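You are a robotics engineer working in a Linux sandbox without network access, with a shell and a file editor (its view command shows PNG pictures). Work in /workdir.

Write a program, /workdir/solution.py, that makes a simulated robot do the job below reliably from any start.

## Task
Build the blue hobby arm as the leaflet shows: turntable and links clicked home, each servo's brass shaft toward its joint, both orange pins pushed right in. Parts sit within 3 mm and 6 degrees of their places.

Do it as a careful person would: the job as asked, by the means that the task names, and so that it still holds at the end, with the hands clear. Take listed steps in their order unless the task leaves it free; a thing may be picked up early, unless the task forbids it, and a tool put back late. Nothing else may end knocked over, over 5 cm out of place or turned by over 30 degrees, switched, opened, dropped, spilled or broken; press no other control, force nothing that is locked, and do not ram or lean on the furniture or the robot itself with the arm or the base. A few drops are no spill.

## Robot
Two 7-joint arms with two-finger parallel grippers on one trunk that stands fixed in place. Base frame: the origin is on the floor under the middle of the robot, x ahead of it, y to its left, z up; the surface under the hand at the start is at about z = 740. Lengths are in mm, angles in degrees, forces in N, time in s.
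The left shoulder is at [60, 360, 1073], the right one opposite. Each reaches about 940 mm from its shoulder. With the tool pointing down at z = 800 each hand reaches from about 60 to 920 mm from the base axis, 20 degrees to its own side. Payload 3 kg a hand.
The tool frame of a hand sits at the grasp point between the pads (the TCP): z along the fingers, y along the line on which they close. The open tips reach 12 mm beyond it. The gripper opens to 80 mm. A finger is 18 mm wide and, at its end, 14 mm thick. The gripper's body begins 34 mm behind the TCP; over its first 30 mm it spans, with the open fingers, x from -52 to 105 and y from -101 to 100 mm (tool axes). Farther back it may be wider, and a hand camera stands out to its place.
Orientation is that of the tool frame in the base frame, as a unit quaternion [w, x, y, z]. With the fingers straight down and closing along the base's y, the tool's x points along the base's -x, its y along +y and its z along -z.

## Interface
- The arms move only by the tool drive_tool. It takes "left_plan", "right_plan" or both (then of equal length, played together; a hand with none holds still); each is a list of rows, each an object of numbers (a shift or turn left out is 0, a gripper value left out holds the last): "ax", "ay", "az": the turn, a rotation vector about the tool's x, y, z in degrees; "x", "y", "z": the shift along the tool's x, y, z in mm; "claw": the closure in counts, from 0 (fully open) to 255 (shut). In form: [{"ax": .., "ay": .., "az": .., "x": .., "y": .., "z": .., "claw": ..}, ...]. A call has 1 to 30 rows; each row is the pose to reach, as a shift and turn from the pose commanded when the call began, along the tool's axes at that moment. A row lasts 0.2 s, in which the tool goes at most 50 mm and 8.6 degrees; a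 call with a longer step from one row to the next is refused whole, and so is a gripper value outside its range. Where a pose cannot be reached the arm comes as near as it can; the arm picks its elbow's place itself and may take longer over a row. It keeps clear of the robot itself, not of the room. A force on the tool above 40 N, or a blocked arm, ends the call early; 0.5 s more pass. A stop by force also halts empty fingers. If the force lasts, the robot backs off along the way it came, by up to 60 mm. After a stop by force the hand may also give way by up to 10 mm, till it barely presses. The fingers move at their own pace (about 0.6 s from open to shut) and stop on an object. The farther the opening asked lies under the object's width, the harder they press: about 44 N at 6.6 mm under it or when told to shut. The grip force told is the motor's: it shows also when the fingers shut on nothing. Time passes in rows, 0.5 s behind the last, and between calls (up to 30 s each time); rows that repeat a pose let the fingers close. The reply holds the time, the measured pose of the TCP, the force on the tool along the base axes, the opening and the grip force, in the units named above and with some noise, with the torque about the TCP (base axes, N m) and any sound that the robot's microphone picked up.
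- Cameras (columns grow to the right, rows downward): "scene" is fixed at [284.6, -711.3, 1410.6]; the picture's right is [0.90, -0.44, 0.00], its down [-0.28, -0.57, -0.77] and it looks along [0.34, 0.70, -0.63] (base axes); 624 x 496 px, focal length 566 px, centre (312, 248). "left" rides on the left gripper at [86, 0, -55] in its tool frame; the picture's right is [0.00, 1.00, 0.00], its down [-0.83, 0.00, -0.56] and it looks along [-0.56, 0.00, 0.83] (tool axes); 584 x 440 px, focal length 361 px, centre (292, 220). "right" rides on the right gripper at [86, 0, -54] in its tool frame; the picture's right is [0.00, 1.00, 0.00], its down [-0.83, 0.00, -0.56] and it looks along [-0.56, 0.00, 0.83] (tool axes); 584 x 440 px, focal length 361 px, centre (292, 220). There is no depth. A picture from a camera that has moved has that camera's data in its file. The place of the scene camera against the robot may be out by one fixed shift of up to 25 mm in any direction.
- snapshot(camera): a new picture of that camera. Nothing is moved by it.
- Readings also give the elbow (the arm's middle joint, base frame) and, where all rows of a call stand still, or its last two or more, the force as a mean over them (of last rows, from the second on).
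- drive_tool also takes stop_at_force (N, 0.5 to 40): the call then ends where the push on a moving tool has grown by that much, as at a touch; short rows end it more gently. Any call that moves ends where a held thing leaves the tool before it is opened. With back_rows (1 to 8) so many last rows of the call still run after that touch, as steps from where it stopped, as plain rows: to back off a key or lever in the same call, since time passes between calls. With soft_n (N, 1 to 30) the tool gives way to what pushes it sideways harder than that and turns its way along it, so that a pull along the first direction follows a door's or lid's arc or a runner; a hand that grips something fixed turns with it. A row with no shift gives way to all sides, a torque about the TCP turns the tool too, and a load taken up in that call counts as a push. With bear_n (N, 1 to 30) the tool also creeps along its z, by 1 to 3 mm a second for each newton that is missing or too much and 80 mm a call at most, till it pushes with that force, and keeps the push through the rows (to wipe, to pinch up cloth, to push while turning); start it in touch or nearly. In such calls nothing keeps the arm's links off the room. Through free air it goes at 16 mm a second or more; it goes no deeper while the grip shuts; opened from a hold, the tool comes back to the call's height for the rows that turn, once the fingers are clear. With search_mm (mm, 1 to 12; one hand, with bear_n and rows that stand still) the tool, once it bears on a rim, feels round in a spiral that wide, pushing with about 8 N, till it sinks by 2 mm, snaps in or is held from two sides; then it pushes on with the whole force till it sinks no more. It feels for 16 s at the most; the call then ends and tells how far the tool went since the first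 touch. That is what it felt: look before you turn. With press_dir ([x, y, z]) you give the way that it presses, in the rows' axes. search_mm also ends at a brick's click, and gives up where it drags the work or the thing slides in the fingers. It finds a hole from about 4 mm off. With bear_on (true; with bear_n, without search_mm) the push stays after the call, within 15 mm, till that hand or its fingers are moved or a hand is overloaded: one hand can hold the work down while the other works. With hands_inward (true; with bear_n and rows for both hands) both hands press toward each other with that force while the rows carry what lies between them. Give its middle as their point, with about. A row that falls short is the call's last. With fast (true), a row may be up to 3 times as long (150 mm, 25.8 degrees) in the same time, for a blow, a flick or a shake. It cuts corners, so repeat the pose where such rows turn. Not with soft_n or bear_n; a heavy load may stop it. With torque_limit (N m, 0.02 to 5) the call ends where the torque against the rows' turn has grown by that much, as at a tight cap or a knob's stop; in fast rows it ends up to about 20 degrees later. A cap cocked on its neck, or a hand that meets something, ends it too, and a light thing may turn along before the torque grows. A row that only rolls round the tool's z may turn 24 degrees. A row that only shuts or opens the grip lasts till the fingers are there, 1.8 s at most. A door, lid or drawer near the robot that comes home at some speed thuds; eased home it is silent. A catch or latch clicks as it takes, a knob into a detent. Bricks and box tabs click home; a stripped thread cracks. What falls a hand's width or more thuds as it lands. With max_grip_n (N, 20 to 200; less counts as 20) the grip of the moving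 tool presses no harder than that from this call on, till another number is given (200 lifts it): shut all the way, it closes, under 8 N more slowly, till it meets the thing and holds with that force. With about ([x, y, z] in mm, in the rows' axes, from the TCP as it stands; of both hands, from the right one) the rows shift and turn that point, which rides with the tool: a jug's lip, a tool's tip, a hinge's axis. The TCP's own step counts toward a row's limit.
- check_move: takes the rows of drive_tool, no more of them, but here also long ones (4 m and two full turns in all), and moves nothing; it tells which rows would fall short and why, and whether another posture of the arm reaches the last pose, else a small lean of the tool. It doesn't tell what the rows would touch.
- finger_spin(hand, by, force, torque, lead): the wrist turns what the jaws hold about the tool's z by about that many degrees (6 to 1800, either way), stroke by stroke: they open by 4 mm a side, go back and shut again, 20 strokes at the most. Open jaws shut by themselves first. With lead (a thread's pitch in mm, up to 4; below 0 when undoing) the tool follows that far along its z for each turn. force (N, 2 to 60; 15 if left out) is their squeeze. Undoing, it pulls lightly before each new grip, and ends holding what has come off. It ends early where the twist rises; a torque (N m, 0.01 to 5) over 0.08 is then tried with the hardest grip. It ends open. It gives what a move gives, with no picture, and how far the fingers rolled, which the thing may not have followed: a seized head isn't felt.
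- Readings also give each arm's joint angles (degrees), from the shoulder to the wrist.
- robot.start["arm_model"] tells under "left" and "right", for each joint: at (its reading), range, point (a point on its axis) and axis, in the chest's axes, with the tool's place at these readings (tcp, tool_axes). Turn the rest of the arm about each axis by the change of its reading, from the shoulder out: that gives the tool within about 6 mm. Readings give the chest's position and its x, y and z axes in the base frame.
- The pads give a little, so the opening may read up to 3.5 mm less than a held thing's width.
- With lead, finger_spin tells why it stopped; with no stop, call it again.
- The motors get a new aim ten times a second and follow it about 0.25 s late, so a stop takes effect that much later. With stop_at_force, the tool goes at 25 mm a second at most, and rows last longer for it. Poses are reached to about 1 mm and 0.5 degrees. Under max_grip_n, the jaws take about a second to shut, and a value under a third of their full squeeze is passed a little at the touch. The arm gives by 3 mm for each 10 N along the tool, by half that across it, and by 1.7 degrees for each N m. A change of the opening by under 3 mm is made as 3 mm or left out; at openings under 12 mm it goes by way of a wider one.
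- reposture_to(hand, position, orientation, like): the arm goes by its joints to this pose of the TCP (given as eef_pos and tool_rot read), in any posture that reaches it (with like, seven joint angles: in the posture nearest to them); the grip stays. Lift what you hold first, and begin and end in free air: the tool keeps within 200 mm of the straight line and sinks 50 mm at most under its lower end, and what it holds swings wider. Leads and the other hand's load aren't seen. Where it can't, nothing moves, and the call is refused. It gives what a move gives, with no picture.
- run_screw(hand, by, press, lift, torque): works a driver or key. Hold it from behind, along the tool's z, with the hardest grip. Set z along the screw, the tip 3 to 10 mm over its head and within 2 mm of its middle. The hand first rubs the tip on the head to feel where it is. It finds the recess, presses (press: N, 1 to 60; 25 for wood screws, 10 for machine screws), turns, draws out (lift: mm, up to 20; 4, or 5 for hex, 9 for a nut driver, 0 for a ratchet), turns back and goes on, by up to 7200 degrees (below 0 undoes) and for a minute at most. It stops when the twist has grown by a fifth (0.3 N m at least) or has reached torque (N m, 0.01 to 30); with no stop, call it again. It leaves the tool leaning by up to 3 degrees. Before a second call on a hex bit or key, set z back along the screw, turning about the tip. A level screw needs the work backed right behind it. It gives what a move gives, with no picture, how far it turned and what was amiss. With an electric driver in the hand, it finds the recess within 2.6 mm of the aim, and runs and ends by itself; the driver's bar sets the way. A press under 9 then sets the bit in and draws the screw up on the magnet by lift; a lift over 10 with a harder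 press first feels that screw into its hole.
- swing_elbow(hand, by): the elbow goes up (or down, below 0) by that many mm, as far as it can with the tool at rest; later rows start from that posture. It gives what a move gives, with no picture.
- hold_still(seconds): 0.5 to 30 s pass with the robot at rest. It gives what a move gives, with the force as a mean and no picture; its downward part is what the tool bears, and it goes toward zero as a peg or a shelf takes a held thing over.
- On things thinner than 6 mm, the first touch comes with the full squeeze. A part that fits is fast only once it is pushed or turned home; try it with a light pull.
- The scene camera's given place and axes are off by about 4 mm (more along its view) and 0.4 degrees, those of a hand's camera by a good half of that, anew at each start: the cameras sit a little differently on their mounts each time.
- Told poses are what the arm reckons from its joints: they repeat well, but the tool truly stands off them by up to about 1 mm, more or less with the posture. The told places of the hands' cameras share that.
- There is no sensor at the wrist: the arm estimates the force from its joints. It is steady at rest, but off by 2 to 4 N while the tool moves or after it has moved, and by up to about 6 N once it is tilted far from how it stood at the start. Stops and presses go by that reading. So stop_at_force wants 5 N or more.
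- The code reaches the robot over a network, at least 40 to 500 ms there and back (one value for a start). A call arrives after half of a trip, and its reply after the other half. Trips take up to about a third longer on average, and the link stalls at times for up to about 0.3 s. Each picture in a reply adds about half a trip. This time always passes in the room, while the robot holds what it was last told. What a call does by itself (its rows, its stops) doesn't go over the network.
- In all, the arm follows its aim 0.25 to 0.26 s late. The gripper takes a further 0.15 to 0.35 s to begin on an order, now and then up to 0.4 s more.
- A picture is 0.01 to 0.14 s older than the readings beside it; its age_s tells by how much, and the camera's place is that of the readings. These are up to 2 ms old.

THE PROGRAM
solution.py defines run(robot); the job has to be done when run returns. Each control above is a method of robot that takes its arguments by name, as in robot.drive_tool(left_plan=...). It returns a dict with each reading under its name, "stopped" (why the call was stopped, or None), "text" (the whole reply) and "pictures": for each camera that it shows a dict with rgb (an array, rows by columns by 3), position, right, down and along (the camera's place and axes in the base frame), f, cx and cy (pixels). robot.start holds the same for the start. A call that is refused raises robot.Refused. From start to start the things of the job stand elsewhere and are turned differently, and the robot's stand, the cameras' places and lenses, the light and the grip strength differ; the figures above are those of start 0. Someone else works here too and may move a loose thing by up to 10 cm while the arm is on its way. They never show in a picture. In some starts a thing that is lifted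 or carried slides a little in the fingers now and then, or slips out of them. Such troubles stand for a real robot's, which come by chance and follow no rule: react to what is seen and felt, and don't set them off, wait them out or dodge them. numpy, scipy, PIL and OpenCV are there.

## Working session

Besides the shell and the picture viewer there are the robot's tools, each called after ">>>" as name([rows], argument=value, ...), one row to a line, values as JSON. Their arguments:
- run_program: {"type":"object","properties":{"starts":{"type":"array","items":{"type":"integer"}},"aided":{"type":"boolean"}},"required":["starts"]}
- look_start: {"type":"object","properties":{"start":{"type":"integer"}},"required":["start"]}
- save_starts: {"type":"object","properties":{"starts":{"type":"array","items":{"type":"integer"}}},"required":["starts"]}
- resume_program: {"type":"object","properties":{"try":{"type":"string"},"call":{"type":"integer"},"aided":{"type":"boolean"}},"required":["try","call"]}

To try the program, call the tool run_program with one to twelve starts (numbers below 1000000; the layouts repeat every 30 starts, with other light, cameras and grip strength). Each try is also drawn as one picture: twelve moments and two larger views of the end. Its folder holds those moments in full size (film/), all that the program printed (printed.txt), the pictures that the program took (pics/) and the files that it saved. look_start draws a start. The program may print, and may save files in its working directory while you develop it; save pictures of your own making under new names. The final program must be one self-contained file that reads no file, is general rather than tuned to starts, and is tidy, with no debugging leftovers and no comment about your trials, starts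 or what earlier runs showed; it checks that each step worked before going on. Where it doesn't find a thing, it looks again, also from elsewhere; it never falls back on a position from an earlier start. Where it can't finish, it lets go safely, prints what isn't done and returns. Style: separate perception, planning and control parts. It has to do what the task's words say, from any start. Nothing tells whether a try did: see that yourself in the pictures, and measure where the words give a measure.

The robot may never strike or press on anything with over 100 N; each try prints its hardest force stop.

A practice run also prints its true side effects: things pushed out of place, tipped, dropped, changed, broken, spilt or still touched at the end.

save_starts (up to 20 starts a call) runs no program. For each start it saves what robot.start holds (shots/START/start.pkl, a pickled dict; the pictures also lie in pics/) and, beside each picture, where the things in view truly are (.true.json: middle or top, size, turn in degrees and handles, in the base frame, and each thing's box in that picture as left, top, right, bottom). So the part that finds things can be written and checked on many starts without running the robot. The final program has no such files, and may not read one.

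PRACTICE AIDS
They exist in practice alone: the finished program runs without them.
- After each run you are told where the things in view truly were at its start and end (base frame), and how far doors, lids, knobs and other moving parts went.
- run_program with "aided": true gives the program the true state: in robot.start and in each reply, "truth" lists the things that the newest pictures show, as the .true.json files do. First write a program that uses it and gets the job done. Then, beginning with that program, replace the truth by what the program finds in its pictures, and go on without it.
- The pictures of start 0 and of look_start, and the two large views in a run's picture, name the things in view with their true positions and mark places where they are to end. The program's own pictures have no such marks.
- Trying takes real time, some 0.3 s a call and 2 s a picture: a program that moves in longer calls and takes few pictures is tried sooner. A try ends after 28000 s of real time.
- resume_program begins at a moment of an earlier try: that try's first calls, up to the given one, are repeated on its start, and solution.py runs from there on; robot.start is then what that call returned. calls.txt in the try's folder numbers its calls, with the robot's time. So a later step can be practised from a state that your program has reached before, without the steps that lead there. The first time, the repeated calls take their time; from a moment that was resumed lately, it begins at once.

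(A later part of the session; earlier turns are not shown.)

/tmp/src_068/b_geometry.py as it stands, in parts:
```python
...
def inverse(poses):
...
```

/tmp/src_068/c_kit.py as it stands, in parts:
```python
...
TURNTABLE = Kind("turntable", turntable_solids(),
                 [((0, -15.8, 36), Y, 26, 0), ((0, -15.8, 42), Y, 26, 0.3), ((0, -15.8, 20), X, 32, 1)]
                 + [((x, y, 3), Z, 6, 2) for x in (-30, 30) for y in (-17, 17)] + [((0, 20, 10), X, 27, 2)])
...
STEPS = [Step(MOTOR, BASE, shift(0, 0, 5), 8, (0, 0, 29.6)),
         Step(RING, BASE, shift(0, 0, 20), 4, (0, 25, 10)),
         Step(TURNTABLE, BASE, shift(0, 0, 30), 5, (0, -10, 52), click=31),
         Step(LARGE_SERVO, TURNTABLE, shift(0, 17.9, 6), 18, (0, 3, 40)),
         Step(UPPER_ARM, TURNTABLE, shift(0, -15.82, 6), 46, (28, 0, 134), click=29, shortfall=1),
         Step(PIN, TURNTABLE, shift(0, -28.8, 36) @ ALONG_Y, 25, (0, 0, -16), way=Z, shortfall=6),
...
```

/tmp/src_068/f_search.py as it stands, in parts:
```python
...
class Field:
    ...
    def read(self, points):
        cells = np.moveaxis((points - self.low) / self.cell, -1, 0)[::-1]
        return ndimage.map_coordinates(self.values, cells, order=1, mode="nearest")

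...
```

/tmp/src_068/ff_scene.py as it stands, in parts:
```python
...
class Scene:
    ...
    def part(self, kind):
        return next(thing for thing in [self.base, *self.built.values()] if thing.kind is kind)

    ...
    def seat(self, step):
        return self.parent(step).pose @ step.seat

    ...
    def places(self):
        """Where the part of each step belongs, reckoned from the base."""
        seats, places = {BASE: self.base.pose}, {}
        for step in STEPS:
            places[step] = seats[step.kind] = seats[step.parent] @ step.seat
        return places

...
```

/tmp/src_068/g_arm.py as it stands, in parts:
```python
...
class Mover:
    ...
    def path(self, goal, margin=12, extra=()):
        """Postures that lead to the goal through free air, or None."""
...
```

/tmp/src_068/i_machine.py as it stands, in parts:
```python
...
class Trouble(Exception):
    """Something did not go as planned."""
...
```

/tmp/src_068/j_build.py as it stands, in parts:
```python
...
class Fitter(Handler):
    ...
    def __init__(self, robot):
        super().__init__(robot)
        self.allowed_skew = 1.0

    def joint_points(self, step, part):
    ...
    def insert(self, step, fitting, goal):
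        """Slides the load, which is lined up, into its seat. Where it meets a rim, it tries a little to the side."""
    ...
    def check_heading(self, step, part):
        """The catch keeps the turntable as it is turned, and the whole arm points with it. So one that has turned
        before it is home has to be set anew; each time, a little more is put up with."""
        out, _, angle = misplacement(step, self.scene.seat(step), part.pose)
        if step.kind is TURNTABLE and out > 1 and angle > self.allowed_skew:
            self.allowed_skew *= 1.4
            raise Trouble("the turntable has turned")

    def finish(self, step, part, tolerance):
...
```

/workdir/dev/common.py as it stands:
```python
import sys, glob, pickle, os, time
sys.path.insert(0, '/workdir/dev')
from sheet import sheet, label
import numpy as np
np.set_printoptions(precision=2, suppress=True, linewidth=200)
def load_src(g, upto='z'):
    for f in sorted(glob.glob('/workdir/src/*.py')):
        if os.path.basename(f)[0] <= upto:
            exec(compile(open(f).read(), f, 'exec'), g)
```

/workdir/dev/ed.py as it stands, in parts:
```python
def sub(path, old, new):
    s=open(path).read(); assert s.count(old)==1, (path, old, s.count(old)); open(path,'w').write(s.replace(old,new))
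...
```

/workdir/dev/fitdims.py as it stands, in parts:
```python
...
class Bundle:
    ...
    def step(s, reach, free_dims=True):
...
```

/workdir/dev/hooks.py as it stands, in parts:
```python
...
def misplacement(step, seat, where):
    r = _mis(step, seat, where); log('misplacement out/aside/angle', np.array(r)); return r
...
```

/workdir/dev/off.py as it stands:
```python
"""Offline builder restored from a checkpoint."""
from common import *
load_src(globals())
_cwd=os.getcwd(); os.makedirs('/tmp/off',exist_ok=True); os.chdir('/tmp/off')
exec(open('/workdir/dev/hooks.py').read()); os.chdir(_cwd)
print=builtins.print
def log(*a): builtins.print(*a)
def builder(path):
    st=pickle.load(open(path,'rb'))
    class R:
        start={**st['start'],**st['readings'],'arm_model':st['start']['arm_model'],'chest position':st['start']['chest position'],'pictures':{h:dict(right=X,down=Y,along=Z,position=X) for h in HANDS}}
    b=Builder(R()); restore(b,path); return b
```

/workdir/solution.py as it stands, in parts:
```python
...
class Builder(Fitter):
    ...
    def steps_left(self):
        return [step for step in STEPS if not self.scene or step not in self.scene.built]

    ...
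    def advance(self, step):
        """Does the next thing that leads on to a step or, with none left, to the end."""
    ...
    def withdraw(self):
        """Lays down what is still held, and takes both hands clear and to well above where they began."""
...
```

```bash
cd /workdir && cat src/ff_scene.py; sed -n 150,325p src/c_kit.py
```

```text
def spreads(millimetres, degrees):
    return np.array([millimetres] * 3 + [math.radians(degrees)] * 3)


ARM_WOBBLE, NO_WOBBLE = spreads(0.8, 0.25), spreads(0.08, 0.04)
PLAY = 2  # degrees that a part turns in a socket


def find_base(views):
    """The base, with its screws across the robot's line of sight, or None if the views do not show it plainly.
    The cameras need not be calibrated, since each view is matched by itself."""
    field = Field(views, [BLUE], [], (300, -500, TABLE), np.array([1000, 400, TABLE + 30]), 2.5)
    spots, base, most = lifted(np.vstack([(0, 0), circle(6, 6), circle(12, 10)]), 0), None, 4.5
    for _ in range(6):
        for guess in field.candidates(BASE, True)[:1]:
            field.rule_out(apply(guess, template_of(BASE).filled[0]), 45)
            matches = [max((Match(BASE, shift(guess[:3, 3] + spot) @ turn(Z, -90), [view], [], reach=6)
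                            for spot in spots), key=lambda match: match.merit) for view in views]
            merits = np.array([match.merit * match.is_sound for match in matches])
            merit = np.linalg.norm(np.sort(merits)[-2:])
            if merit > most:
                base, most = Thing(BASE, matches[merits.argmax()].pose), merit
    return base


def misplacement(step, seat, where):
    """How far a part stands out of its seat, how far it is off to the side, and by what angle it is turned."""
    kind = step.kind
    local = inverse(seat) @ where @ kind.symmetries
    local = local[angle_between(local, np.eye(4)).argmin()]
    offset = apply(local, kind.shape.centre) - kind.shape.centre
    angle = angle_between(local, np.eye(4)) if len(kind.symmetries) == 1 else np.degrees(np.arccos(min(local[2, 2], 1)))
    return -offset @ step.way, np.linalg.norm(np.cross(offset, step.way)), angle


class Scene:
    """What is known of the table: the things on it, the part that each step has built in, and the clutter."""

    EXPECTED = (LEAFLET, LEAFLET, TURNTABLE, LINK_STAND, FINGER_STAND, UPPER_ARM, FOREARM, PALM, FINGER, FINGER,
                LARGE_SERVO, SMALL_SERVO, RING, MOTOR, PIN, PIN)

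    def __init__(self, base, good):
        """A match counts as good if that share of its lines fits."""
        self.base, self.things, self.built, self.clutter, self.good = base, [base], {}, None, good

    def bodies(self, *without):
        return [thing.body for thing in self.things if thing not in without]

    def loose(self, kind=None):
        return [thing for thing in self.things
                if thing not in self.built.values() and thing.kind.sites and kind in (None, thing.kind)]

    def part(self, kind):
        return next(thing for thing in [self.base, *self.built.values()] if thing.kind is kind)

    def parent(self, step):
        return self.part(step.parent)

    def seat(self, step):
        return self.parent(step).pose @ step.seat

    def unbuild(self, step):
        """Counts the part of a step as loose again, and so those that sit on it."""
        self.built = {each: part for each, part in self.built.items()
                      if each is not step and each.parent is not step.kind}

    def places(self):
        """Where the part of each step belongs, reckoned from the base."""
        seats, places = {BASE: self.base.pose}, {}
        for step in STEPS:
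            places[step] = seats[step.kind] = seats[step.parent] @ step.seat
        return places

    def straightening(self, step):
        """The move that turns the parent of a step within the play of its own socket, till it points to the middle
        of the places of all that it carries."""
        own = next(each for each in STEPS if each.kind is step.parent)
        middles = [apply(place, each.kind.shape.centre) for each, place in self.places().items()
                   if each.parent is step.parent]
        seat = self.seat(own)
        ways = apply(inverse(seat), np.mean(middles, 0)), (inverse(seat) @ self.parent(step).pose)[:3, 0]
        aim, heading = [math.degrees(math.atan2(y, x)) for x, y, _ in ways]
        return seat @ turn(Z, np.clip(aim, -PLAY, PLAY) - heading) @ inverse(seat)

    def missing(self):
        kinds = list(self.EXPECTED)
        for thing in self.things[1:]:
            kinds.remove(thing.kind)
        return kinds

    def search(self, kind, views, area=None):
        """Adds a thing of the kind that the views show in the area, if there is one, and returns it."""
        middle = self.base.centre[:2]
        whole = middle + (((100, -950), (420, 350)) if kind is LEAFLET else ((-400, -480), (300, 290)))
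        low, high = whole if area is None else np.clip(area, *whole)
        match = locate(kind, views, self.bodies(), low, high, self.good)
        if match:
            self.things.append(Thing(kind, match.pose))
            if self.clutter:
                self.clutter.explain(self.things[-1].body)
        return match and self.things[-1]

    def map_clutter(self, views):
        middle = self.base.centre[:2]
        self.clutter = Clutter(views, self.bodies(), middle - (420, 720), middle + (320, 300))

    def review(self, thing, views):
        """Corrects the pose of a loose thing, which may also be the other way round, from close
        views. Returns the match, or None if they do not show it there."""
        kind, bodies = thing.kind, self.bodies(thing)
        twins = kind.half_turns if kind in (LARGE_SERVO, SMALL_SERVO) else []
        how = {"slack": spreads(1.2, 2), "wobble": ARM_WOBBLE}
        guesses = [thing.pose @ twin for twin in [np.eye(4), *twins]]
        guesses.append(refine(kind, thing.pose, views[-1:], bodies, **how)[0])
        best = max((Match(kind, guess, views, bodies, **how) for guess in guesses), key=lambda match: match.merit)
        if not best.is_sound:
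            return None
        thing.pose = best.pose
        return best

    def anchor(self, parent, views, bodies):
        """Corrects the views' cameras by where they show a built part."""
        slack = spreads(*{BASE: (0.02, 0.02), PALM: (0.6, 2)}.get(parent.kind, (0.6, 0.7)))
        match = Match(parent.kind, parent.pose, views, self.bodies(parent) + bodies, slack=slack, wobble=ARM_WOBBLE)
        parent.pose = match.pose
        for view in views:
            view.correct(match.pose @ inverse(match.as_seen(view)))
        return match

    def in_jaws(self, load, views, wobble):
        """Corrects where the load sits in the hand of the first view, also if it has slid. Returns the match."""
        kind, tool = load.kind, views[0].tool
        axes, lever = tool[:3, :3], apply(tool, load.centre) - tool[:3, 3]
        rates = np.block([[axes, np.cross(axes.T, lever).T], [np.zeros((3, 3)), axes]])
        slack = rates @ np.diag([2, 0.5, 2, *np.radians([1, 4, 1])]) ** 2 @ rates.T
        slides = [np.eye(4)] + [shift(x, 0, z) @ turn(Y, angle) for angle in (0, -10, 10, -22, 22)
                                for x, z in [(0, 0), *circle(6, 6)]][1:]
        best = None
        for slide in slides:
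            match = Match(kind, tool @ slide @ load.pose, views, self.bodies(), slack=slack, wobble=wobble)
            best = match if best is None or match.merit > best.merit else best
            if best.support > self.good or not best.lines:
                break
        if best.is_sound:
            load.pose = inverse(tool) @ best.as_seen(views[0])
        return best

    def standing_out(self, step, part, views):
        """Corrects the pose of a part that was put in. Returns how far it stands out of its seat, or None if the
        views do not show it in it."""
        self.anchor(self.parent(step), views, [])
        seat = self.seat(step)
        home, way = pose(part.pose[:3, :3], seat[:3, 3]), seat[:3, :3] @ step.way
        guesses = [part.pose] + [shift(-out * way) @ home for out in (0, 3, 6, 9)]
        match = max((Match(part.kind, guess, views, self.bodies(part), slack=spreads(2, 3), wobble=NO_WOBBLE)
                     for guess in guesses), key=lambda match: match.merit)
        if not match.is_sound:
            return None
        part.pose = match.pose
        out, aside, angle = misplacement(step, seat, part.pose)
        return out if aside < 2.5 and angle < (5 if out < 1 else 9) else None
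    return tenon() + beam + placed(shift(28, 0, 0), head)


def forearm_solids():
    beam = placed(shift(5, 0, 31.05) @ turn(Y, 90), slotted(65.1, (12.9, 57), 15.75))
    wrist = (box(18.35, 16.55, (21.2, 25), BLUE) + walls(18.35, 16.55, 12.9, 10.9, (25, 39), BLUE)
             + box((9.17, 25.45), 16.55, (21.2, 32.95), BLUE))
    return tenon() + beam + placed(shift(79.27, 0, 0), wrist)


def finger_socket(floor, colour):
    return (walls(15.4, 15.4, 9.93, 9.93, (floor, floor + 10), colour)
            + box((7.7, 16.9), 13.7, (floor, floor + 10), colour))


def palm_solids():
    solids = (box(12, 10, (1.5, 14.4), BLUE) + box((-7.9, 10.7), 17.9, (14.4, 18.9), BLUE)
              + box((10.7, 26.45), 23.5, (11.8, 18.9), BLUE) + box((10.65, 35.45), 59.75, (8.1, 11.8), BLUE)
              + box((-6.85, 15.8), 11.3, (18.9, 36.3), NAVY) + box((-4, 13), 9.3, (35.5, 36.35), WHITE))
    for y in (-22, 22):
        solids += placed(shift(18.55, y, 0), finger_socket(11.8, BLUE))
    return solids


def finger_solids():
    return (box(9, 9, (1.5, 10.1), BLUE) + box((-6.7, 16.75), 12.6, (10.1, 25.3), BLUE)
            + box((16.75, 47.7), 3.7, (10.1, 25.3), BLUE))


def servo_solids(size, label, shaft, colour):
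    """A servo with its label on top and its brass shaft toward -y."""
    (width, length, height), (level, radius, out) = size, shaft
    boss = rod(2 * radius, length / 2, length / 2 + 1.2, colour, sides=8)
    return (box(width, length, (0, height), colour) + box(*label, (height - 1, height + 0.05), WHITE)
            + placed(shift(0, 0, level) @ UPRIGHT, boss + rod(radius, length / 2 + 1.2, out, BRASS, sides=8)))


def pin_solids():
    return (prism(circle(7.97 / math.cos(math.pi / 8), 8, 0.5), -16, 0, ORANGE)
            + rod(3.95, 0, 23.2, ORANGE, sides=8) + rod(3.95, 23.2, 25, ORANGE, tip_radius=2.5, sides=8))


def link_stand_solids():
    solids = box(320, 56, (0, 5), GREY) + box((42, 56), 14, (5, 26), GREY) + box((134, 147), 17, (5, 13), GREY)
    for x, top in ((-132.5, 23), (-30, 21)):
        solids += placed(shift(x, 0, 0), walls(27, 21, 21, 15, (5, top), GREY))
    return solids + placed(shift(122, 0, 0), walls(18.6, 16.8, 13, 11, (5, 15), GREY))


def finger_stand_solids():
    return box(62, 84, (0, 5), GREY) + [solid for y in (-24, 24)
                                        for solid in placed(shift(-15, y, 0), finger_socket(5, GREY))]


def leaflet_solids():
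    """A sheet that leans back, toward +y, over its foot plate."""
    wedge = plate([(0, 0), (193, 0), (135, 265)], (-210, 210), WHITE)[0]
    (foot, back, top), (far_foot, far_back, far_top) = wedge.bottom, wedge.top
    wedge.lines = [np.array([back, foot, top, far_top, far_foot, far_back]), np.array([foot, far_foot])]
    return placed(turn(Z, 90), [wedge])


LEAFLET = Kind("leaflet", leaflet_solids(), upright=True)
BASE = Kind("base", base_solids(), turns=2, upright=True)
LINK_STAND = Kind("link stand", link_stand_solids(), upright=True)
FINGER_STAND = Kind("finger stand", finger_stand_solids(), upright=True)
MOTOR = Kind("base motor",
             rod(13.95, 0.5, 18.4, METAL) + rod(4.3, 18.4, 20.4, METAL, sides=8)
             + rod(2.45, 20.4, 29.6, BRASS, sides=8),
             [((0, 0, 18), Y, 28, 0), ((0, 0, 13), Y, 28, 1)], turns=24)
RING = Kind("ring bearing",
            tube(22, 24, 0, 9.9, METAL) + tube(24, 26.9, 0, 9.9, BLACK) + tube(26.9, 28.85, 0, 9.9, METAL),
            [((0, 0, 11), Y, 58, 0)], turns=24, reversible=True)
TURNTABLE = Kind("turntable", turntable_solids(),
                 [((0, -15.8, 36), Y, 26, 0), ((0, -15.8, 42), Y, 26, 0.3), ((0, -15.8, 20), X, 32, 1)]
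                 + [((x, y, 3), Z, 6, 2) for x in (-30, 30) for y in (-17, 17)] + [((0, 20, 10), X, 27, 2)])
LARGE_SERVO = Kind("large servo", servo_solids((19.5, 33.5, 39.7), (14.1, (-10, 13.9)), (29.8, 2.8, 19), BLACK),
                   [((0, 2, 29), X, 20, 0), ((0, 0, 20), X, 20, 0.5), ((0, 0, 14), Y, 34, 2), ((0, 0, 20), Z, 40, 2)])
SMALL_SERVO = Kind("small servo", servo_solids((11.65, 22.75, 23.4), (8.5, (-6.1, 10.1)), (17.5, 1.75, 13.9), NAVY),
                   [((0, 1, 20.5), X, 12, 0), ((0, 0, 12), X, 12, 1), ((0, 0, 11.7), Z, 24, 2)]
                   + [((x, -1, z), Y, 26, 3) for x, z in ((0, 14), (-3.5, 11), (3.5, 11))])
ACROSS_BEAM = turn(Y, 27.85)[:3, 0]
UPPER_ARM = Kind("upper arm", upper_arm_solids(),
                 [((x, 0, z), Y, 14, 0) for x, z in ((10, 53), (13.5, 60), (17, 66))]
                 + [((x, 0, z), ACROSS_BEAM, 17, 0.5) for x, z in ((10, 53), (15, 62))]
                 + [((28, 0, z), Y, 26, 0.5) for z in (85, 120)] + [((28, 0, z), X, 32, 1) for z in (90, 112)]
                 + [((0, 0, z), axis, width, 1) for z in (10, 24) for axis, width in ((Y, 14), (X, 20))]
                 + [((28, 34, 101), X, 19, 2), ((28, 34, 101), Z, 12, 2), ((28, 15, 101), Y, 56, 2)])
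FOREARM = Kind("forearm", forearm_solids(),
               [((x, 0, 32), Y, 14, x / 40) for x in (16, 27, 40, 55)] + [((x, 0, 29), Y, 17, 2.5) for x in (79, 96)]
               + [((x, 0, 31), Z, 16, x / 40) for x in (23, 35, 47, 58)]
               + [((79, 0, 30.1), Z, 18, 2.5), ((99, 0, 27), Z, 12, 3), ((0, 0, 10), X, 20, 1), ((0, 0, 14), Y, 14, 1)])
PALM = Kind("gripper palm", palm_solids(),
            [((2, 0, 33), Y, 11.6, 0), ((4.5, 0, 32), X, 23, 0.5), ((22, 0, 17), Y, 60, 1.5)]
            + [((23, y, 17), X, 25, 2.5) for y in (-24, 24)] + [((22, y, 15), Z, 14, 2.5) for y in (-24, 24)])
FINGER = Kind("gripper finger", finger_solids(),
              [((10, 0, 21), Y, 13, 0), ((0, 0, 19), Y, 13, 0.3), ((38, 0, 18), Y, 4, 3), ((20.5, 0, 19), X, 55, 3),
               ((30, 0, 17.7), Z, 15.5, 2), ((41, 0, 17.7), Z, 15.5, 2.5), ((15, 0, 17.7), Z, 15.5, 2)])
PIN = Kind("joint pin", pin_solids(), [((0, 0, -10), Y, 16, 0), ((-4, 0, -10), Y, 16, 0.2)], turns=8)


class Step:
    """A step of the leaflet: a part goes along its way into a seat on an earlier part, which it passes closely for
    the depth. The jaws take it to within the shortfall; the fingertips push on the button. If it has a catch,
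    the click is the force that is enough for that; else the part is only eased in, with the touch."""

    def __init__(self, kind, parent, seat, depth, button, click=0, way=-Z, shortfall=0.0):
        self.kind, self.parent, self.seat, self.depth, self.click = kind, parent, seat, depth, click
        self.button, self.way, self.shortfall = np.array(button, float), way, shortfall
        self.levers = parent in (UPPER_ARM, FOREARM, PALM)
        self.touch = 5.5 if not self.levers else 4.0 if parent is UPPER_ARM and kind is not PIN else 3.0

    def cost(self, hand):
        """Work high on the arm levers at the turntable's catch; the left hand is best placed to hold it down."""
        return 2.0 * (self.levers and hand == "left")

    def laden(self):
        """The step as it is done over with more parts on top; the upper arm then levers as well."""
        step = copy(self)
        step.levers |= self.kind is UPPER_ARM
        return step


ALONG_Y = turn(X, -90)
HOLD_DOWN_SPOTS = [lifted(scale * np.array([(-29, 0), (-27, -16), (-25, 18)]), 5.8) for scale in (1, 1.18)]
STEPS = [Step(MOTOR, BASE, shift(0, 0, 5), 8, (0, 0, 29.6)),
         Step(RING, BASE, shift(0, 0, 20), 4, (0, 25, 10)),
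         Step(TURNTABLE, BASE, shift(0, 0, 30), 5, (0, -10, 52), click=31),
         Step(LARGE_SERVO, TURNTABLE, shift(0, 17.9, 6), 18, (0, 3, 40)),
         Step(UPPER_ARM, TURNTABLE, shift(0, -15.82, 6), 46, (28, 0, 134), click=29, shortfall=1),
         Step(PIN, TURNTABLE, shift(0, -28.8, 36) @ ALONG_Y, 25, (0, 0, -16), way=Z, shortfall=6),
         Step(FOREARM, UPPER_ARM, shift(28, 0, 88), 46, (27, 0, 38.9), click=23, shortfall=2),
         Step(PIN, UPPER_ARM, shift(28, -13, 118) @ ALONG_Y, 25, (0, 0, -16), way=Z, shortfall=6),
         Step(SMALL_SERVO, UPPER_ARM, shift(28, 28, 99.3), 20, (0, 3, 23.4), shortfall=0.5),
         Step(PALM, FOREARM, shift(79.27, 0, 25), 14, (2, 0, 36.3), shortfall=0.5),
         Step(FINGER, PALM, shift(18.55, 22, 12), 10, (0, 0, 25.3), shortfall=0.8),
         Step(FINGER, PALM, shift(18.55, -22, 12), 10, (0, 0, 25.3), shortfall=0.8)]

PAD_MIDDLE, EMPTY_JAWS = 2.6, 0.8


def jaw_solids(opening):
    knee = np.array([(8, -6), (10, -34), (26, -34), (26, -22), (14.5, -4)]) + (opening / 2, 0)
    jaw = (box(17.6, (opening / 2, opening / 2 + 14), (-6.5, 11.7), OTHER)
           + placed(turn(Z, 90), plate(knee, (-10.5, 10.5), OTHER)))
    return jaw + placed(turn(Z, 180), jaw)


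def body_solids():
    """The gripper's body with its box, its camera and the wrist behind it."""
    return (plate([(-32, -95), (32, -95), (21, -34), (-21, -34)], (-102, 102), OTHER)
            + box(70, 204, (-155, -95), OTHER) + rod(48, -262, -100, OTHER, sides=8)
            + box((-52, -20), 36, (-82, -44), OTHER) + box((20, 80), 14, (-98, -70), OTHER)
            + plate([(74, -65), (86, -85), (114, -69), (101, -46)], (-15, 15), OTHER))


@lru_cache(None)
def jaw_shape(opening):
    return Shape(jaw_solids(opening))


@lru_cache(None)
def hand_shape(opening):
    return Shape(jaw_solids(opening) + body_solids())


@lru_cache(None)
def hand_points(opening):
    """Points on a hand, and the room that each of them needs."""
    jaws, body = jaw_shape(opening), Shape(body_solids())
    tips = np.vstack([jaws.corners, jaws.skin(4.5)[0]])
    front, back = np.vstack([body.corners, body.creases[0][::5], body.skin(9)[0]]), body.skin(22)[0]
    front, back = front[front[:, 2] > -62], np.vstack([body.corners, body.creases[0][::12], back])
    back = back[back[:, 2] <= -62]
    room = np.concatenate([np.full(len(part), need) for part, need in ((tips, 1.2), (front, 4), (back, 8))])
    return np.vstack([tips, front, back]).astype(np.float32), room
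```

```bash
cd /workdir && export OMP_NUM_THREADS=1 OPENBLAS_NUM_THREADS=1 && cat > /tmp/yaw.py <<'E'
import sys,glob,os
sys.path.insert(0,'/workdir/dev')
from off import *
for d in sorted(glob.glob('/workdir/runs/06[68]_start*')):
    cps=sorted(glob.glob(d+'/cp*.pkl'),key=lambda p:int(os.path.basename(p)[2:-4]))
    out=[]
    first=None
    for cp in cps:
        b=builder(cp)
        if STEPS[4] in b.scene.built:
            first=b; break
    last=builder(cps[-1])
    def yaws(b):
        pl=b.scene.places(); r=[]
        for i in (2,4,6,9):
            s=STEPS[i]
            if s in b.scene.built:
                l=inverse(pl[s])@b.scene.built[s].pose
                r.append((round(math.degrees(math.atan2(l[1,0],l[0,0])),1), round(math.degrees(math.asin(l[2,1])),1), round(float(l[1,3]),1)))
        return r
    lines=open(d+'/log.txt').read().split('\n')
    pre=[lines[i-1].split('angle')[-1] for i,l in enumerate(lines) if 'PRESS upper arm' in l][:1]
    print(os.path.basename(d),pre,yaws(first),'| end',yaws(last))
E
python3 /tmp/yaw.py 2>&1 | tail -22
```

```text
066_start167 [' [0.94 0.35 0.41]'] [(-0.1, -0.0, 0.1), (0.1, -0.2, 0.1)] | end [(-0.1, -0.0, 0.3), (0.2, -0.1, 0.0), (0.3, -0.0, 0.3), (-2.3, 0.1, 0.5)]
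066_start168 [' [0.9  0.28 0.38]'] [(-0.5, 0.0, 0.2), (-0.4, -0.1, -0.1)] | end [(-0.6, 0.1, -0.1), (-0.5, -0.1, -0.1), (-0.0, -0.5, -0.9), (0.7, -0.3, -0.7)]
066_start169 [' [0.97 0.56 0.56]'] [(-0.5, 0.1, -0.0), (-0.2, 0.0, -0.1)] | end [(-0.7, 0.2, -0.2), (-0.2, 0.1, -0.1), (0.1, -0.4, -0.6), (-0.2, -0.6, -0.3)]
066_start170 [' [1.   0.11 0.42]'] [(-0.6, 0.3, 0.1), (-0.4, -0.0, -0.1)] | end [(-0.7, 0.2, 0.0), (-0.5, -0.1, -0.1), (-0.5, -0.3, -0.3), (0.4, 0.0, -1.3)]
066_start171 [' [1.   0.27 0.54]'] [(-0.3, 0.1, 0.2), (-0.2, -0.2, -0.0)] | end [(-0.3, 0.1, 0.1), (-0.0, -0.0, 0.0), (-0.0, -0.2, -0.7), (2.2, -0.2, -1.1)]
066_start172 [' [0.99 0.08 0.49]'] [(-0.5, 0.1, 0.1), (-0.6, -0.2, -0.1)] | end [(-0.5, 0.2, 0.1), (-0.3, -0.0, 0.1), (0.3, -0.7, -0.8), (0.2, -0.0, -0.1)]
066_start173 [' [1.13 0.13 0.33]'] [(0.1, 0.0, 0.0), (0.3, -0.2, -0.1)] | end [(0.2, 0.2, -0.1), (0.6, -0.1, -0.0), (0.8, -0.3, -0.1), (0.4, 0.2, 1.2)]
066_start174 [' [1.02 0.57 0.72]'] [(-0.5, 0.1, 0.0), (-0.2, -0.2, -0.3)] | end [(-0.3, 0.3, 0.0), (0.1, -0.1, -0.2), (0.5, -0.4, -0.8), (0.5, -0.3, 0.4)]
066_start175 [' [1.04 0.41 0.48]'] [(-0.1, 0.1, 0.4), (0.4, 0.2, 0.5)] | end [(-0.1, 0.2, 0.3), (0.2, -0.1, -0.0), (0.2, -0.0, -0.3), (0.0, -0.2, 0.1)]
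066_start176 [' [1.03 0.38 0.27]'] [(-0.2, 0.1, -0.1), (0.0, -0.2, -0.5)] | end [(-0.3, 0.2, -0.0), (-0.1, 0.0, -0.2), (0.4, -0.5, -0.9), (0.8, 0.1, 0.1)]
068_start177 [' [0.94 0.4  0.41]'] [(0.2, -0.0, 0.3), (0.4, -0.2, 0.0)] | end [(0.1, 0.2, 0.1), (0.3, -0.1, -0.2), (0.3, -0.0, -0.2), (-1.0, 0.1, 0.4)]
068_start178 [' [0.89 0.18 0.5 ]'] [(-0.3, 0.1, 0.1), (0.0, 0.0, 0.0)] | end [(-0.4, 0.2, -0.1), (-0.1, -0.0, -0.2), (-0.0, -0.1, -0.5), (-0.4, 0.0, -0.7)]
068_start179 [' [0.93 0.58 0.34]'] [(-0.1, 0.2, 0.1), (0.2, -0.1, -0.1)] | end [(-0.1, 0.3, -0.2), (0.2, -0.0, -0.1), (-0.2, -0.0, 0.1), (0.2, -0.0, -0.2)]
068_start180 [' [0.99 0.5  0.53]'] [(-0.2, 0.2, -0.1), (0.1, -0.2, -0.5)] | end [(-0.3, 0.2, -0.1), (0.0, 0.1, -0.1), (-0.1, 0.0, -0.3), (1.5, 0.0, -0.4)]
068_start181 [' [1.1  0.28 0.5 ]'] [(0.1, -0.0, 0.0), (0.0, -0.3, -0.4)] | end [(0.0, 0.2, 0.2), (0.1, -0.1, 0.1), (0.2, -0.4, -0.1), (-0.5, -0.1, 0.7)]
068_start182 [' [1.07 0.12 0.33]'] [(-0.9, 0.3, -0.0), (-0.7, -0.0, -0.3)] | end [(-0.9, 0.2, 0.1), (-0.6, 0.1, -0.3), (-0.6, 0.4, -0.5), (0.8, -0.5, -1.8)]
068_start183 [' [1.06 0.49 0.57]'] [(0.6, 0.2, -0.3), (0.9, -0.1, -0.6)] | end [(0.6, 0.3, -0.2), (0.8, 0.0, -0.2), (0.9, 0.1, -0.0), (-0.4, -0.2, 1.3)]
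068_start184 [' [1.14 0.14 0.47]'] [(0.0, 0.2, -0.1), (-0.2, -0.1, -0.3)] | end [(0.0, 0.3, -0.3), (0.1, 0.1, -0.2), (0.4, 0.0, -0.7), (-1.2, 0.2, -0.1)]
068_start185 [' [0.95 0.4  1.5 ]'] [(-0.2, 0.0, 0.3), (-1.3, -0.2, 0.2)] | end [(-0.2, 0.1, 0.3), (-1.5, -0.1, 0.1), (-1.6, -0.1, -0.6), (1.1, -0.5, -3.0)]
068_start186 [' [1.   0.24 0.29]'] [(0.2, 0.3, -0.2), (0.3, 0.2, -0.3)] | end [(-0.0, 0.3, -0.2), (0.3, 0.2, -0.2), (0.1, 0.4, -0.0), (-0.3, 0.2, 0.1)]
```

```bash
cd /workdir && python3 - <<'E'
import sys
sys.path.insert(0,'dev')
from ed import *
sub('src/j_build.py','''        """The catch keeps the turntable as it is turned, and the whole arm points with it. So one that has turned
        before it is home has to be set anew; each time, a little more is put up with."""
        out, _, angle = misplacement(step, self.scene.seat(step), part.pose)
        if step.kind is TURNTABLE and out > 1 and angle > self.allowed_skew:
            self.allowed_skew *= 1.4
            raise Trouble("the turntable has turned")
''','''        """A catch keeps a part as it is turned, and the whole arm points with the lower ones. So one of these that
        has turned before it is home has to be set anew; each time, a little more is put up with."""
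        out, _, angle = misplacement(step, self.scene.seat(step), part.pose)
        if step.click and not step.levers and out > 0.75 and angle > 1.4 ** self.new_settings[step]:
            self.new_settings[step] += 1
            raise Trouble(f"the {step.kind.name} has turned")
''')
sub('src/j_build.py','''        self.allowed_skew = 1.0
''','''        self.new_settings = Counter()
''')
E
cat dev/mk.sh; grep -n "def restore" -A28 dev/hooks.py; grep -n "allowed_skew" -r dev src | head
```

```text
#!/bin/bash
# usage: mk.sh [python lines appended]
cd /workdir; cat src/*.py dev/hooks.py > solution.py; for l in "$@"; do echo "$l" >> solution.py; done; python3 -m py_compile solution.py && wc -l solution.py
91:def restore(b, path):
92-    import glob
93-    st = pickle.load(open(path, 'rb')); sc = b.scene = Scene.__new__(Scene); b.unseen = None
94-    sc.things = [Thing(KINDS[n], p) for n, p in st['things']]; sc.base = sc.things[0]; sc.built = {STEPS[s]: sc.things[i] for s, i in (st['built'].items() if isinstance(st['built'], dict) else enumerate(st['built'][1:]))}; sc.good = st['good']
95-    cl = st['clutter'] if os.path.exists(st['clutter']) else os.path.join(os.path.dirname(path), 'clutter.pkl')
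96-    sc.clutter = Clutter.__new__(Clutter); sc.clutter.__dict__ = pickle.load(open(cl, 'rb')); sc.clutter.distance = sc.clutter.distance.astype(np.float32)
97-    OLD['clutter'], OLD['start'] = os.path.abspath(cl), st['start']
98-    for h in HANDS: b.machine.rigs[h].__dict__ = st['rigs'][h]
99-    if st['load']: b.take(st['load'][0], KINDS[st['load'][1]], Grip(inverse(st['load'][2]), st['load'][3], 0, *st['load'][4:]))
100-    b.in_the_way = [sc.things[i] for i in st.get('in_the_way', [])]
101-    b.last_seen = {KINDS[n]: v for n, v in st['last_seen'].items()}
102-    return st
103-_run = run
104-def run(robot):
105-    try:
106-        if RESUME:
107-            st = pickle.load(open(RESUME, 'rb')); CALLS[0] = int(os.path.basename(RESUME)[2:-4])
108-            b = Builder.__new__(Builder); now = dict(robot.start)
109-            class R:
110-                start = {**st['start'], **now, 'arm_model': st['start']['arm_model'], 'chest position': st['start']['chest position'],
111-                         'pictures': {h: dict(right=X, down=Y, along=Z, position=X) for h in HANDS}}
112-                def __getattr__(self, n): return getattr(robot, n)
113-            Builder.__init__(b, R()); restore(b, RESUME)
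114-            EXPERIMENT(b) if EXPERIMENT else (b.assemble(), b.withdraw())
115-        elif ONLY_SURVEY: Builder(robot).survey()
116-        else: _run(robot)
117-    except KeyboardInterrupt: pass
118-    except Exception:
119-        log(traceback.format_exc()); SHORT.append(traceback.format_exc()[-200:])
```

```bash
cd /workdir && cat > dev/exp7.py <<'E'
def EXPERIMENT(b):
    while STEPS[6] not in b.scene.built:
        step = b.steps_left[0]
        try: b.advance(step)
        except Trouble as t: print('Trying again', t); log('TROUBLE', t)
        if STEPS[5] in b.scene.built: break
    b.withdraw()
E
dev/mk.sh "RESUME='/workdir/runs/068_start185/cp340.pkl'" "$(cat dev/exp7.py)"; tail -12 solution.py
```

```text
2998 solution.py
    for l in r['text'].split('\n'):
        if l.startswith('heard') and l != 'heard: snap': SHORT.append(f'{CALLS[0]}:{l[7:]}')
wrap(Machine, 'call', _heard)
wrap(Fitter, 'has_swung', lambda self, r: np.linalg.norm(self.grip.tool[:2, 3]) >= 45 and (log('SWUNG', r), r and SHORT.append('SWUNG')))
RESUME='/workdir/runs/068_start185/cp340.pkl'
def EXPERIMENT(b):
    while STEPS[6] not in b.scene.built:
        step = b.steps_left[0]
        try: b.advance(step)
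        except Trouble as t: print('Trying again', t); log('TROUBLE', t)
        if STEPS[5] in b.scene.built: break
    b.withdraw()
```

>>> resume_program(try="068_start185", call=340)

```text
start 185: the program ran to its end; ended at 1048 s after 188 calls; force stops 0; side effects: none; picture: runs/069_start185/film.png
truly, at the start (base frame, mm): base motor middle [523.0, 123.0, 755.0], turned 157.0 degrees; ring bearing middle [319.0, 92.0, 745.0], turned 97.0 degrees; large servo middle [733.0, 96.0, 760.0], turned 118.0 degrees; small servo middle [634.0, -138.0, 752.0], turned 44.0 degrees; gripper palm middle [406.0, 40.0, 756.0], turned 169.0 degrees; gripper finger middle [615.0, -84.0, 749.0], turned 164.0 degrees; gripper finger middle [492.0, -320.0, 749.0], turned -63.0 degrees; joint pin middle [506.0, -50.0, 748.0], turned -120.0 degrees; joint pin middle [511.0, -120.0, 748.0], turned -57.0 degrees; turntable middle [693.0, 207.0, 766.0], turned 73.0 degrees; upper arm link middle [751.0, -18.0, 759.0], turned -54.0 degrees; forearm link middle [744.0, -259.0, 753.0], turned -178.0 degrees; finger stand middle [565.0, -255.0, 747.0], turned -90.0 degrees; screw pack middle [555.0, 445.0, 748.0], turned -98.0 degrees; target cup middle [545.0, -410.0, 762.0], turned 90.0 degrees; grease tin middle [675.0, 450.0, 748.0], turned -80.0 degrees
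truly, at the end (base frame, mm): ring bearing middle [619.0, 15.0, 765.0], turned 42.0 degrees; large servo middle [638.0, 16.0, 796.0], turned -90.0 degrees; small servo middle [379.0, -74.0, 752.0], turned 120.0 degrees; gripper palm middle [406.0, 40.0, 756.0], turned 169.0 degrees; gripper finger middle [415.0, 177.0, 749.0], turned -150.0 degrees; gripper finger middle [492.0, -320.0, 749.0], turned -63.0 degrees; joint pin middle [595.0, 16.0, 806.0], turned -93.0 degrees; joint pin middle [511.0, -120.0, 748.0], turned -57.0 degrees; turntable middle [620.0, 15.0, 796.0], turned -90.0 degrees; upper arm link middle [619.0, -2.0, 843.0], turned -90.0 degrees; forearm link middle [744.0, -259.0, 753.0], turned -178.0 degrees; screw pack middle [555.0, 445.0, 748.0], turned -98.0 degrees; finger stand middle [565.0, -255.0, 747.0], turned -90.0 degrees; grease tin middle [675.0, 450.0, 748.0], turned -80.0 degrees; target cup middle [545.0, -410.0, 762.0], turned 90.0 degrees; target cup middle [655.0, -410.0, 762.0], turned 90.0 degrees
truly, parts that move: white spares box right front ear turns from 90 (shut) to 0 (open) degrees: -0 at the start, -0 to -0 on the way, -0 at the end; white spares box right lid wing turns from 90 (shut) to 0 (open) degrees: 0 at the start, 0 to 0 on the way, 0 at the end; white spares box right side turns from 90 (shut) to 0 (open) degrees: -0 at the start, -0 to -0 on the way, -0 at the end; white spares box inner wall turns from 90 (shut) to 0 (open) degrees: -0 at the start, -0 to -0 on the way, -0 at the end; white spares box wall top turns from 90 (shut) to 0 (open) degrees: -0 at the start, -0 to -0 on the way, -0 at the end
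528 calls 255s;
```

```bash
cd /workdir && cat runs/069_start185/printed.txt | tail -5; grep -v "drive" runs/069_start185/log.txt | cut -c1-200 | head -50
```

```text
528 calls 255s; 
[340 139s] CHECKPOINT
[340 140s] FIT upper arm right grip [ 28.  -0. 123.] w26 tilt 0 open 40 cost 0.1+0.5 at [603.3 -12.3 900.2]
[347 151s] anchor turntable sup 0.75 [0.71, 0.79] like 0.98 n 1168 wob [0.6, 0.8] [-0.1, 0.1, -0.2, 0.0, -0.0, -0.1]
[347 151s] in_jaws sup 0.84 [0.83, 0.86] like 1.00 n 742 wob [0.1, 0.1] [-0.9, 0.3, -0.1, -0.1, 0.2, 0.2]
[347 152s] misplacement out/aside/angle [60.45  1.47  0.13]
[347 152s] goal [603.4 -13.9 900.2]
[394 176s] CREEP -0.2/0.3 [-0.7, 0.1, 0.8] 
[403 183s] anchor turntable sup 0.80 [0.79, 0.82] like 1.00 n 1063 wob [0.1, 0.4] [0.2, -0.1, 0.1, 0.0, 0.0, 0.0]
[403 184s] misplacement out/aside/angle [0.97 0.44 0.38]
[403 184s] misplacement out/aside/angle [0.97 0.44 0.38]
[403 184s] PRESS upper arm
[406 187s] poke left (0, array([603.7, -12.2, 923.1]))
[407 188s] anchor turntable sup 0.78 [0.78] like 0.98 n 446 wob [0.4] [-0.2, -0.1, 0.1, 0.2, -0.0, -0.1]
[423 193s] CREEP 5.2/2.6 [-3.9, -1.6, 17.8] snap
[432 200s] anchor turntable sup 0.78 [0.75, 0.82] like 0.99 n 1071 wob [0.4, 0.3] [-0.1, 0.1, -0.1, 0.0, 0.0, 0.1]
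[432 200s] misplacement out/aside/angle [-0.17  0.26  0.4 ]
[432 200s] CHECKPOINT
[441 207s] review joint pin sup 0.84 [0.82, 0.87] like 1.00 n 280 wob [0.2, 0.2] [0.4, -0.3, -0.2, -0.1, 0.1, 0.1]
[441 207s] misplacement out/aside/angle [89.2  87.83 29.87]
[441 208s] GRASP joint pin left grip [-10.   0. -12.] w16 tilt 15 open 30 cost 0.3+0.6 at [491.3 -41.9 758.5]
[448 211s] review joint pin sup 0.82 [0.83, 0.86, 0.77] like 0.98 n 407 wob [0.2, 0.4, 0.4] [0.1, 0.2, -0.4, 0.0, 0.1, 0.0]
[452 213s] CHECKPOINT
[452 214s] FIT joint pin left grip [-10.   0. -12.] w16 tilt 47 open 30 cost 1.2+0.7 at [572.5  22.9 813.7]
[457 219s] anchor turntable sup 0.82 [0.9, 0.81] like 0.95 n 634 wob [0.3, 0.2] [-0.1, -0.1, -0.1, 0.1, -0.0, -0.2]
[457 219s] in_jaws sup 0.80 [0.81, 0.8] like 0.89 n 156 wob [0.0, 0.0] [0.5, -0.6, -0.3, 0.2, -0.2, 0.0]
[457 219s] misplacement out/aside/angle [34.44  0.21  0.41]
[457 219s] goal [572.4  22.8 813.6]
[480 228s] CREEP 0.2/0.2 [0.1, -1.2, 0.6] 
[491 235s] anchor turntable sup 0.76 [0.74, 0.79] like 0.99 n 965 wob [0.2, 0.3] [0.1, -0.0, 0.0, 0.1, 0.0, 0.1]
[491 235s] misplacement out/aside/angle [6.62 0.89 4.05]
[491 235s] misplacement out/aside/angle [6.62 0.89 4.05]
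[491 235s] PRESS joint pin
[494 238s] poke left (64, array([553.1,  16.5, 802.5]))
[495 239s] anchor turntable sup 0.82 [0.82] like 1.00 n 458 wob [0.2] [0.1, 0.1, -0.0, -0.2, -0.0, 0.1]
[513 245s] CREEP 0.3/0.8 [-7.0, 3.1, 1.6] 
[523 252s] anchor turntable sup 0.75 [0.72, 0.77] like 0.97 n 989 wob [0.3, 0.4] [-0.1, -0.1, 0.0, 0.3, -0.1, -0.1]
[523 253s] misplacement out/aside/angle [0.3  0.61 2.48]
```

```bash
cd /workdir && cat > dev/exp7.py <<'E'
def EXPERIMENT(b):
    b.new_settings[STEPS[4]] = -10
    for _ in range(10):
        step = b.steps_left[0]
        try: b.advance(step)
        except Trouble as t:
            print('Trying again', t); log('TROUBLE', t); b.new_settings[STEPS[4]] = 0
        if STEPS[4] in b.scene.built: break
    b.withdraw()
E
dev/mk.sh "RESUME='/workdir/runs/068_start185/cp340.pkl'" "$(cat dev/exp7.py)"; for s in 177 180 183; do grep -B1 -m1 "FIT upper arm" runs/068_start$s/log.txt | cut -c1-150; done
```

```text
3000 solution.py
[325 1212s] CHECKPOINT
[325 1212s] FIT upper arm right grip [20.  0. 66.] w14 tilt 90 open 28 cost 1.1+0.4 at [603.7  -4.  843.4]
[331 1376s] CHECKPOINT
[331 1376s] FIT upper arm left grip [ 28.   0. 123.] w26 tilt 0 open 40 cost 0.2+0.5 at [654.1 -12.2 900.1]
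[308 1070s] CHECKPOINT
[308 1070s] FIT upper arm right grip [20.  0. 66.] w14 tilt 90 open 28 cost 1.1+0.4 at [654.5  45.7 843.3]
```

>>> resume_program(try="068_start185", call=340)

```text
start 185: the program ran to its end; ended at 1093 s after 200 calls; force stops 0; side effects: none; picture: runs/070_start185/film.png
truly, at the start (base frame, mm): base motor middle [523.0, 123.0, 755.0], turned 157.0 degrees; ring bearing middle [319.0, 92.0, 745.0], turned 97.0 degrees; large servo middle [733.0, 96.0, 760.0], turned 118.0 degrees; small servo middle [634.0, -138.0, 752.0], turned 44.0 degrees; gripper palm middle [406.0, 40.0, 756.0], turned 169.0 degrees; gripper finger middle [615.0, -84.0, 749.0], turned 164.0 degrees; gripper finger middle [492.0, -320.0, 749.0], turned -63.0 degrees; joint pin middle [506.0, -50.0, 748.0], turned -120.0 degrees; joint pin middle [511.0, -120.0, 748.0], turned -57.0 degrees; turntable middle [693.0, 207.0, 766.0], turned 73.0 degrees; upper arm link middle [751.0, -18.0, 759.0], turned -54.0 degrees; forearm link middle [744.0, -259.0, 753.0], turned -178.0 degrees; finger stand middle [565.0, -255.0, 747.0], turned -90.0 degrees; screw pack middle [555.0, 445.0, 748.0], turned -98.0 degrees; target cup middle [545.0, -410.0, 762.0], turned 90.0 degrees; grease tin middle [675.0, 450.0, 748.0], turned -80.0 degrees
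truly, at the end (base frame, mm): large servo middle [638.0, 16.0, 796.0], turned -90.0 degrees; small servo middle [379.0, -74.0, 752.0], turned 120.0 degrees; gripper palm middle [406.0, 40.0, 756.0], turned 169.0 degrees; gripper finger middle [415.0, 177.0, 749.0], turned -150.0 degrees; gripper finger middle [492.0, -320.0, 749.0], turned -63.0 degrees; joint pin middle [506.0, -50.0, 748.0], turned -120.0 degrees; joint pin middle [511.0, -120.0, 748.0], turned -57.0 degrees; turntable middle [620.0, 15.0, 796.0], turned -90.0 degrees; upper arm link middle [619.0, -2.0, 843.0], turned -90.0 degrees; forearm link middle [744.0, -259.0, 753.0], turned -178.0 degrees; screw pack middle [555.0, 445.0, 748.0], turned -98.0 degrees; finger stand middle [565.0, -255.0, 747.0], turned -90.0 degrees; target cup middle [545.0, -410.0, 762.0], turned 90.0 degrees; target cup middle [655.0, -410.0, 762.0], turned 90.0 degrees
truly, parts that move: white spares box right front ear turns from 90 (shut) to 0 (open) degrees: -0 at the start, -0 to -0 on the way, -0 at the end; white spares box inner wall turns from 90 (shut) to 0 (open) degrees: -0 at the start, -0 to -0 on the way, -0 at the end; white spares box wall top turns from 90 (shut) to 0 (open) degrees: -0 at the start, -0 to -0 on the way, -0 at the end; white spares box right side turns from 90 (shut) to 0 (open) degrees: -0 at the start, -0 to -0 on the way, -0 at the end; white spares box right back ear turns from 90 (shut) to 0 (open) degrees: 0 at the start, 0 to 0 on the way, 0 at the end; white spares box front wall turns from 90 (shut) to 0 (open) degrees: -0 at the start, -0 to -0 on the way, -0 at the end
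540 calls 181s; 402:Trying again the upper arm has turned; 423:Trying again the upper arm has slid in the jaws; lay upper arm
```

```bash
cd /workdir && grep -v "drive" runs/070_start185/log.txt | cut -c1-200 | head -60; sed -n '/has turned/,/slid/p' runs/070_start185/log.txt | grep drive | cut -c1-160
```

```text
[340 1s] CHECKPOINT
[340 2s] FIT upper arm right grip [ 28.  -0. 123.] w26 tilt 0 open 40 cost 0.1+0.5 at [603.3 -12.3 900.2]
[347 13s] anchor turntable sup 0.76 [0.71, 0.81] like 0.98 n 1171 wob [0.6, 0.8] [-0.1, -0.0, -0.1, -0.1, -0.1, 0.1]
[347 13s] in_jaws sup 0.81 [0.84, 0.77] like 1.00 n 744 wob [0.1, 0.1] [-0.9, 0.3, -0.1, -0.1, -0.0, 0.2]
[347 13s] misplacement out/aside/angle [59.97  1.19  0.52]
[347 13s] goal [603.5 -13.4 900.4]
[394 41s] CREEP -0.1/0.2 [-0.9, -0.3, 1.1] 
[402 48s] anchor turntable sup 0.77 [0.72, 0.83] like 0.99 n 1140 wob [0.5, 0.7] [0.1, 0.1, 0.2, 0.1, 0.2, -0.0]
[402 49s] misplacement out/aside/angle [0.86 0.49 1.09]
[402 49s] misplacement out/aside/angle [0.86 0.49 1.09]
[402 49s] PRINT Trying again the upper arm has turned
[402 49s] TROUBLE the upper arm has turned
[402 49s] CHECKPOINT
[408 57s] review upper arm sup 0.82 [0.81, 0.82] like 0.99 n 1173 wob [0.1, 0.1] [-0.1, -0.2, 0.1, -0.1, -0.1, -0.1]
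[408 57s] misplacement out/aside/angle [0.92 0.3  0.93]
[408 65s] GRASP upper arm left grip [ 28.   0. 115.] w32 tilt 0 open 46 cost 0.1+0.2 at [603.9 -12.5 892.2]
[414 71s] review upper arm sup 0.82 [0.81, 0.82, 0.82] like 0.99 n 1551 wob [0.2, 0.2, 0.2] [-0.1, -0.0, -0.1, 0.1, -0.0, 0.0]
[418 76s] CHECKPOINT
[418 76s] FIT upper arm left grip [ 28.   0. 115.] w32 tilt 0 open 46 cost 0.1+0.2 at [603.4 -12.4 892.3]
[423 83s] anchor turntable sup 0.71 [0.71, 0.72] like 0.95 n 877 wob [0.4, 0.1] [-0.3, -0.1, 0.0, -0.1, -0.0, -0.1]
[423 87s] in_jaws sup 0.35 [0.28, 0.41] like 0.82 n 862 wob [0.0, 0.0] [0.0, 0.0, 0.0, 0.0, 0.0, 0.0]
[423 87s] PRINT Trying again the upper arm has slid in the jaws
[423 87s] TROUBLE the upper arm has slid in the jaws
[423 87s] CHECKPOINT
[423 87s] LAY DOWN
[429 99s] CHECKPOINT
[437 107s] search upper arm (array([-268., -239.,    5.]), array([ 0.  , -0.93,  0.36]))
[437 107s] CHECKPOINT
[441 112s] review upper arm sup 0.87 [0.89, 0.85] like 0.99 n 1280 wob [0.2, 0.2] [0.2, -0.4, -0.1, 0.0, 0.0, 0.1]
[441 112s] misplacement out/aside/angle [-88.11 347.64  74.34]
[441 113s] GRASP upper arm right grip [ 28.   0. 115.] w32 tilt 69 open 46 cost 0.1+0.2 at [ 390.2 -214.6  787.4]
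[445 116s] review upper arm sup 0.86 [0.89, 0.85, 0.84] like 0.99 n 1774 wob [0.2, 0.3, 0.2] [0.0, -0.0, 0.2, -0.0, -0.0, -0.0]
[449 119s] CHECKPOINT
[449 119s] FIT upper arm right grip [ 28.   0. 115.] w32 tilt 0 open 46 cost 0.1+0.2 at [603.1 -12.4 892.3]
[454 127s] anchor turntable sup 0.76 [0.75, 0.78] like 0.99 n 853 wob [0.2, 0.3] [-0.2, 0.1, -0.0, -0.1, -0.1, 0.0]
[454 127s] in_jaws sup 0.77 [0.87, 0.7] like 0.98 n 917 wob [0.0, 0.0] [-0.9, 0.3, 0.4, 0.1, -0.3, -0.1]
[454 127s] misplacement out/aside/angle [60.34  1.16  0.41]
[454 127s] goal [602.6 -12.5 892.5]
[501 156s] CREEP -0.2/0.2 [0.9, -0.3, 0.2] 
[510 163s] anchor turntable sup 0.80 [0.78, 0.82] like 1.00 n 1058 wob [0.3, 0.7] [0.3, 0.1, -0.0, 0.1, 0.0, -0.0]
[510 163s] misplacement out/aside/angle [0.88 0.43 0.44]
[510 163s] misplacement out/aside/angle [0.88 0.43 0.44]
[510 163s] PRESS upper arm
[513 167s] poke left (0, array([603.4, -12.2, 923.2]))
[514 167s] anchor turntable sup 0.79 [0.79] like 0.96 n 451 wob [0.3] [-0.2, -0.1, 0.1, 0.1, -0.0, -0.0]
[530 173s] CREEP 5.5/2.4 [-0.9, -2.0, 22.3] snap
[536 178s] anchor turntable sup 0.78 [0.72, 0.83] like 0.98 n 1059 wob [0.3, 0.7] [0.2, -0.0, -0.1, -0.0, 0.1, 0.1]
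[536 179s] misplacement out/aside/angle [-0.17  0.18  0.28]
[411 68s]     drive l {} [329.6, 579.8, 1129.9] F [0.4, -2.6, 0.1] w 46.6 
[415 71s]     drive l {} [603.2, -13.5, 925.1] F [0.7, -0.5, -1.2] w 46.6 
[416 72s]     drive l {'stop_at_force': 7} [602.9, -13.6, 891.9] F [0.4, -1.1, 0.8] w 46.6 
[417 73s]     drive l {} [602.9, -13.6, 891.9] F [0.4, -1.3, 0.8] w 31.7 
[418 76s]     drive l {'stop_at_force': 15} [603.3, -13.5, 952.6] F [-0.1, -0.8, -0.6] w 31.4 
```

```bash
cd /workdir && ls runs/070_start185/*.jpg; sed -n '/\[418 /,/\[429 /p' runs/070_start185/log.txt | cut -c1-170
```

```text
runs/070_start185/o347_jaws.jpg
runs/070_start185/o402_measure.jpg
runs/070_start185/o408_review.jpg
runs/070_start185/o414_review.jpg
runs/070_start185/o423_jaws.jpg
runs/070_start185/o441_review.jpg
runs/070_start185/o445_review.jpg
runs/070_start185/o454_jaws.jpg
runs/070_start185/o510_measure.jpg
runs/070_start185/o536_measure.jpg
[418 76s]     drive l {'stop_at_force': 15} [603.3, -13.5, 952.6] F [-0.1, -0.8, -0.6] w 31.4 
[418 76s] CHECKPOINT
[418 76s] FIT upper arm left grip [ 28.   0. 115.] w32 tilt 0 open 46 cost 0.1+0.2 at [603.4 -12.4 892.3]
[423 83s] anchor turntable sup 0.71 [0.71, 0.72] like 0.95 n 877 wob [0.4, 0.1] [-0.3, -0.1, 0.0, -0.1, -0.0, -0.1]
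[423 87s] in_jaws sup 0.35 [0.28, 0.41] like 0.82 n 862 wob [0.0, 0.0] [0.0, 0.0, 0.0, 0.0, 0.0, 0.0]
[423 87s] PRINT Trying again the upper arm has slid in the jaws
[423 87s] TROUBLE the upper arm has slid in the jaws
[423 87s] CHECKPOINT
[423 87s] LAY DOWN
[427 98s]     drive l {'stop_at_force': 5} [400.1, -208.7, 792.9] F [-0.1, 0.8, -1.2] w 31.4 stopped in row 23 (left hand): TOUCH; the commanded pose now lies on the row'
[428 98s]     drive l {} [400.1, -208.6, 792.9] F [-0.1, 1.0, -1.6] w 46.2 
[429 99s]     drive l {'stop_at_force': 12} [444.0, -183.4, 812.0] F [2.1, 0.7, 0.0] w 46.2 
```

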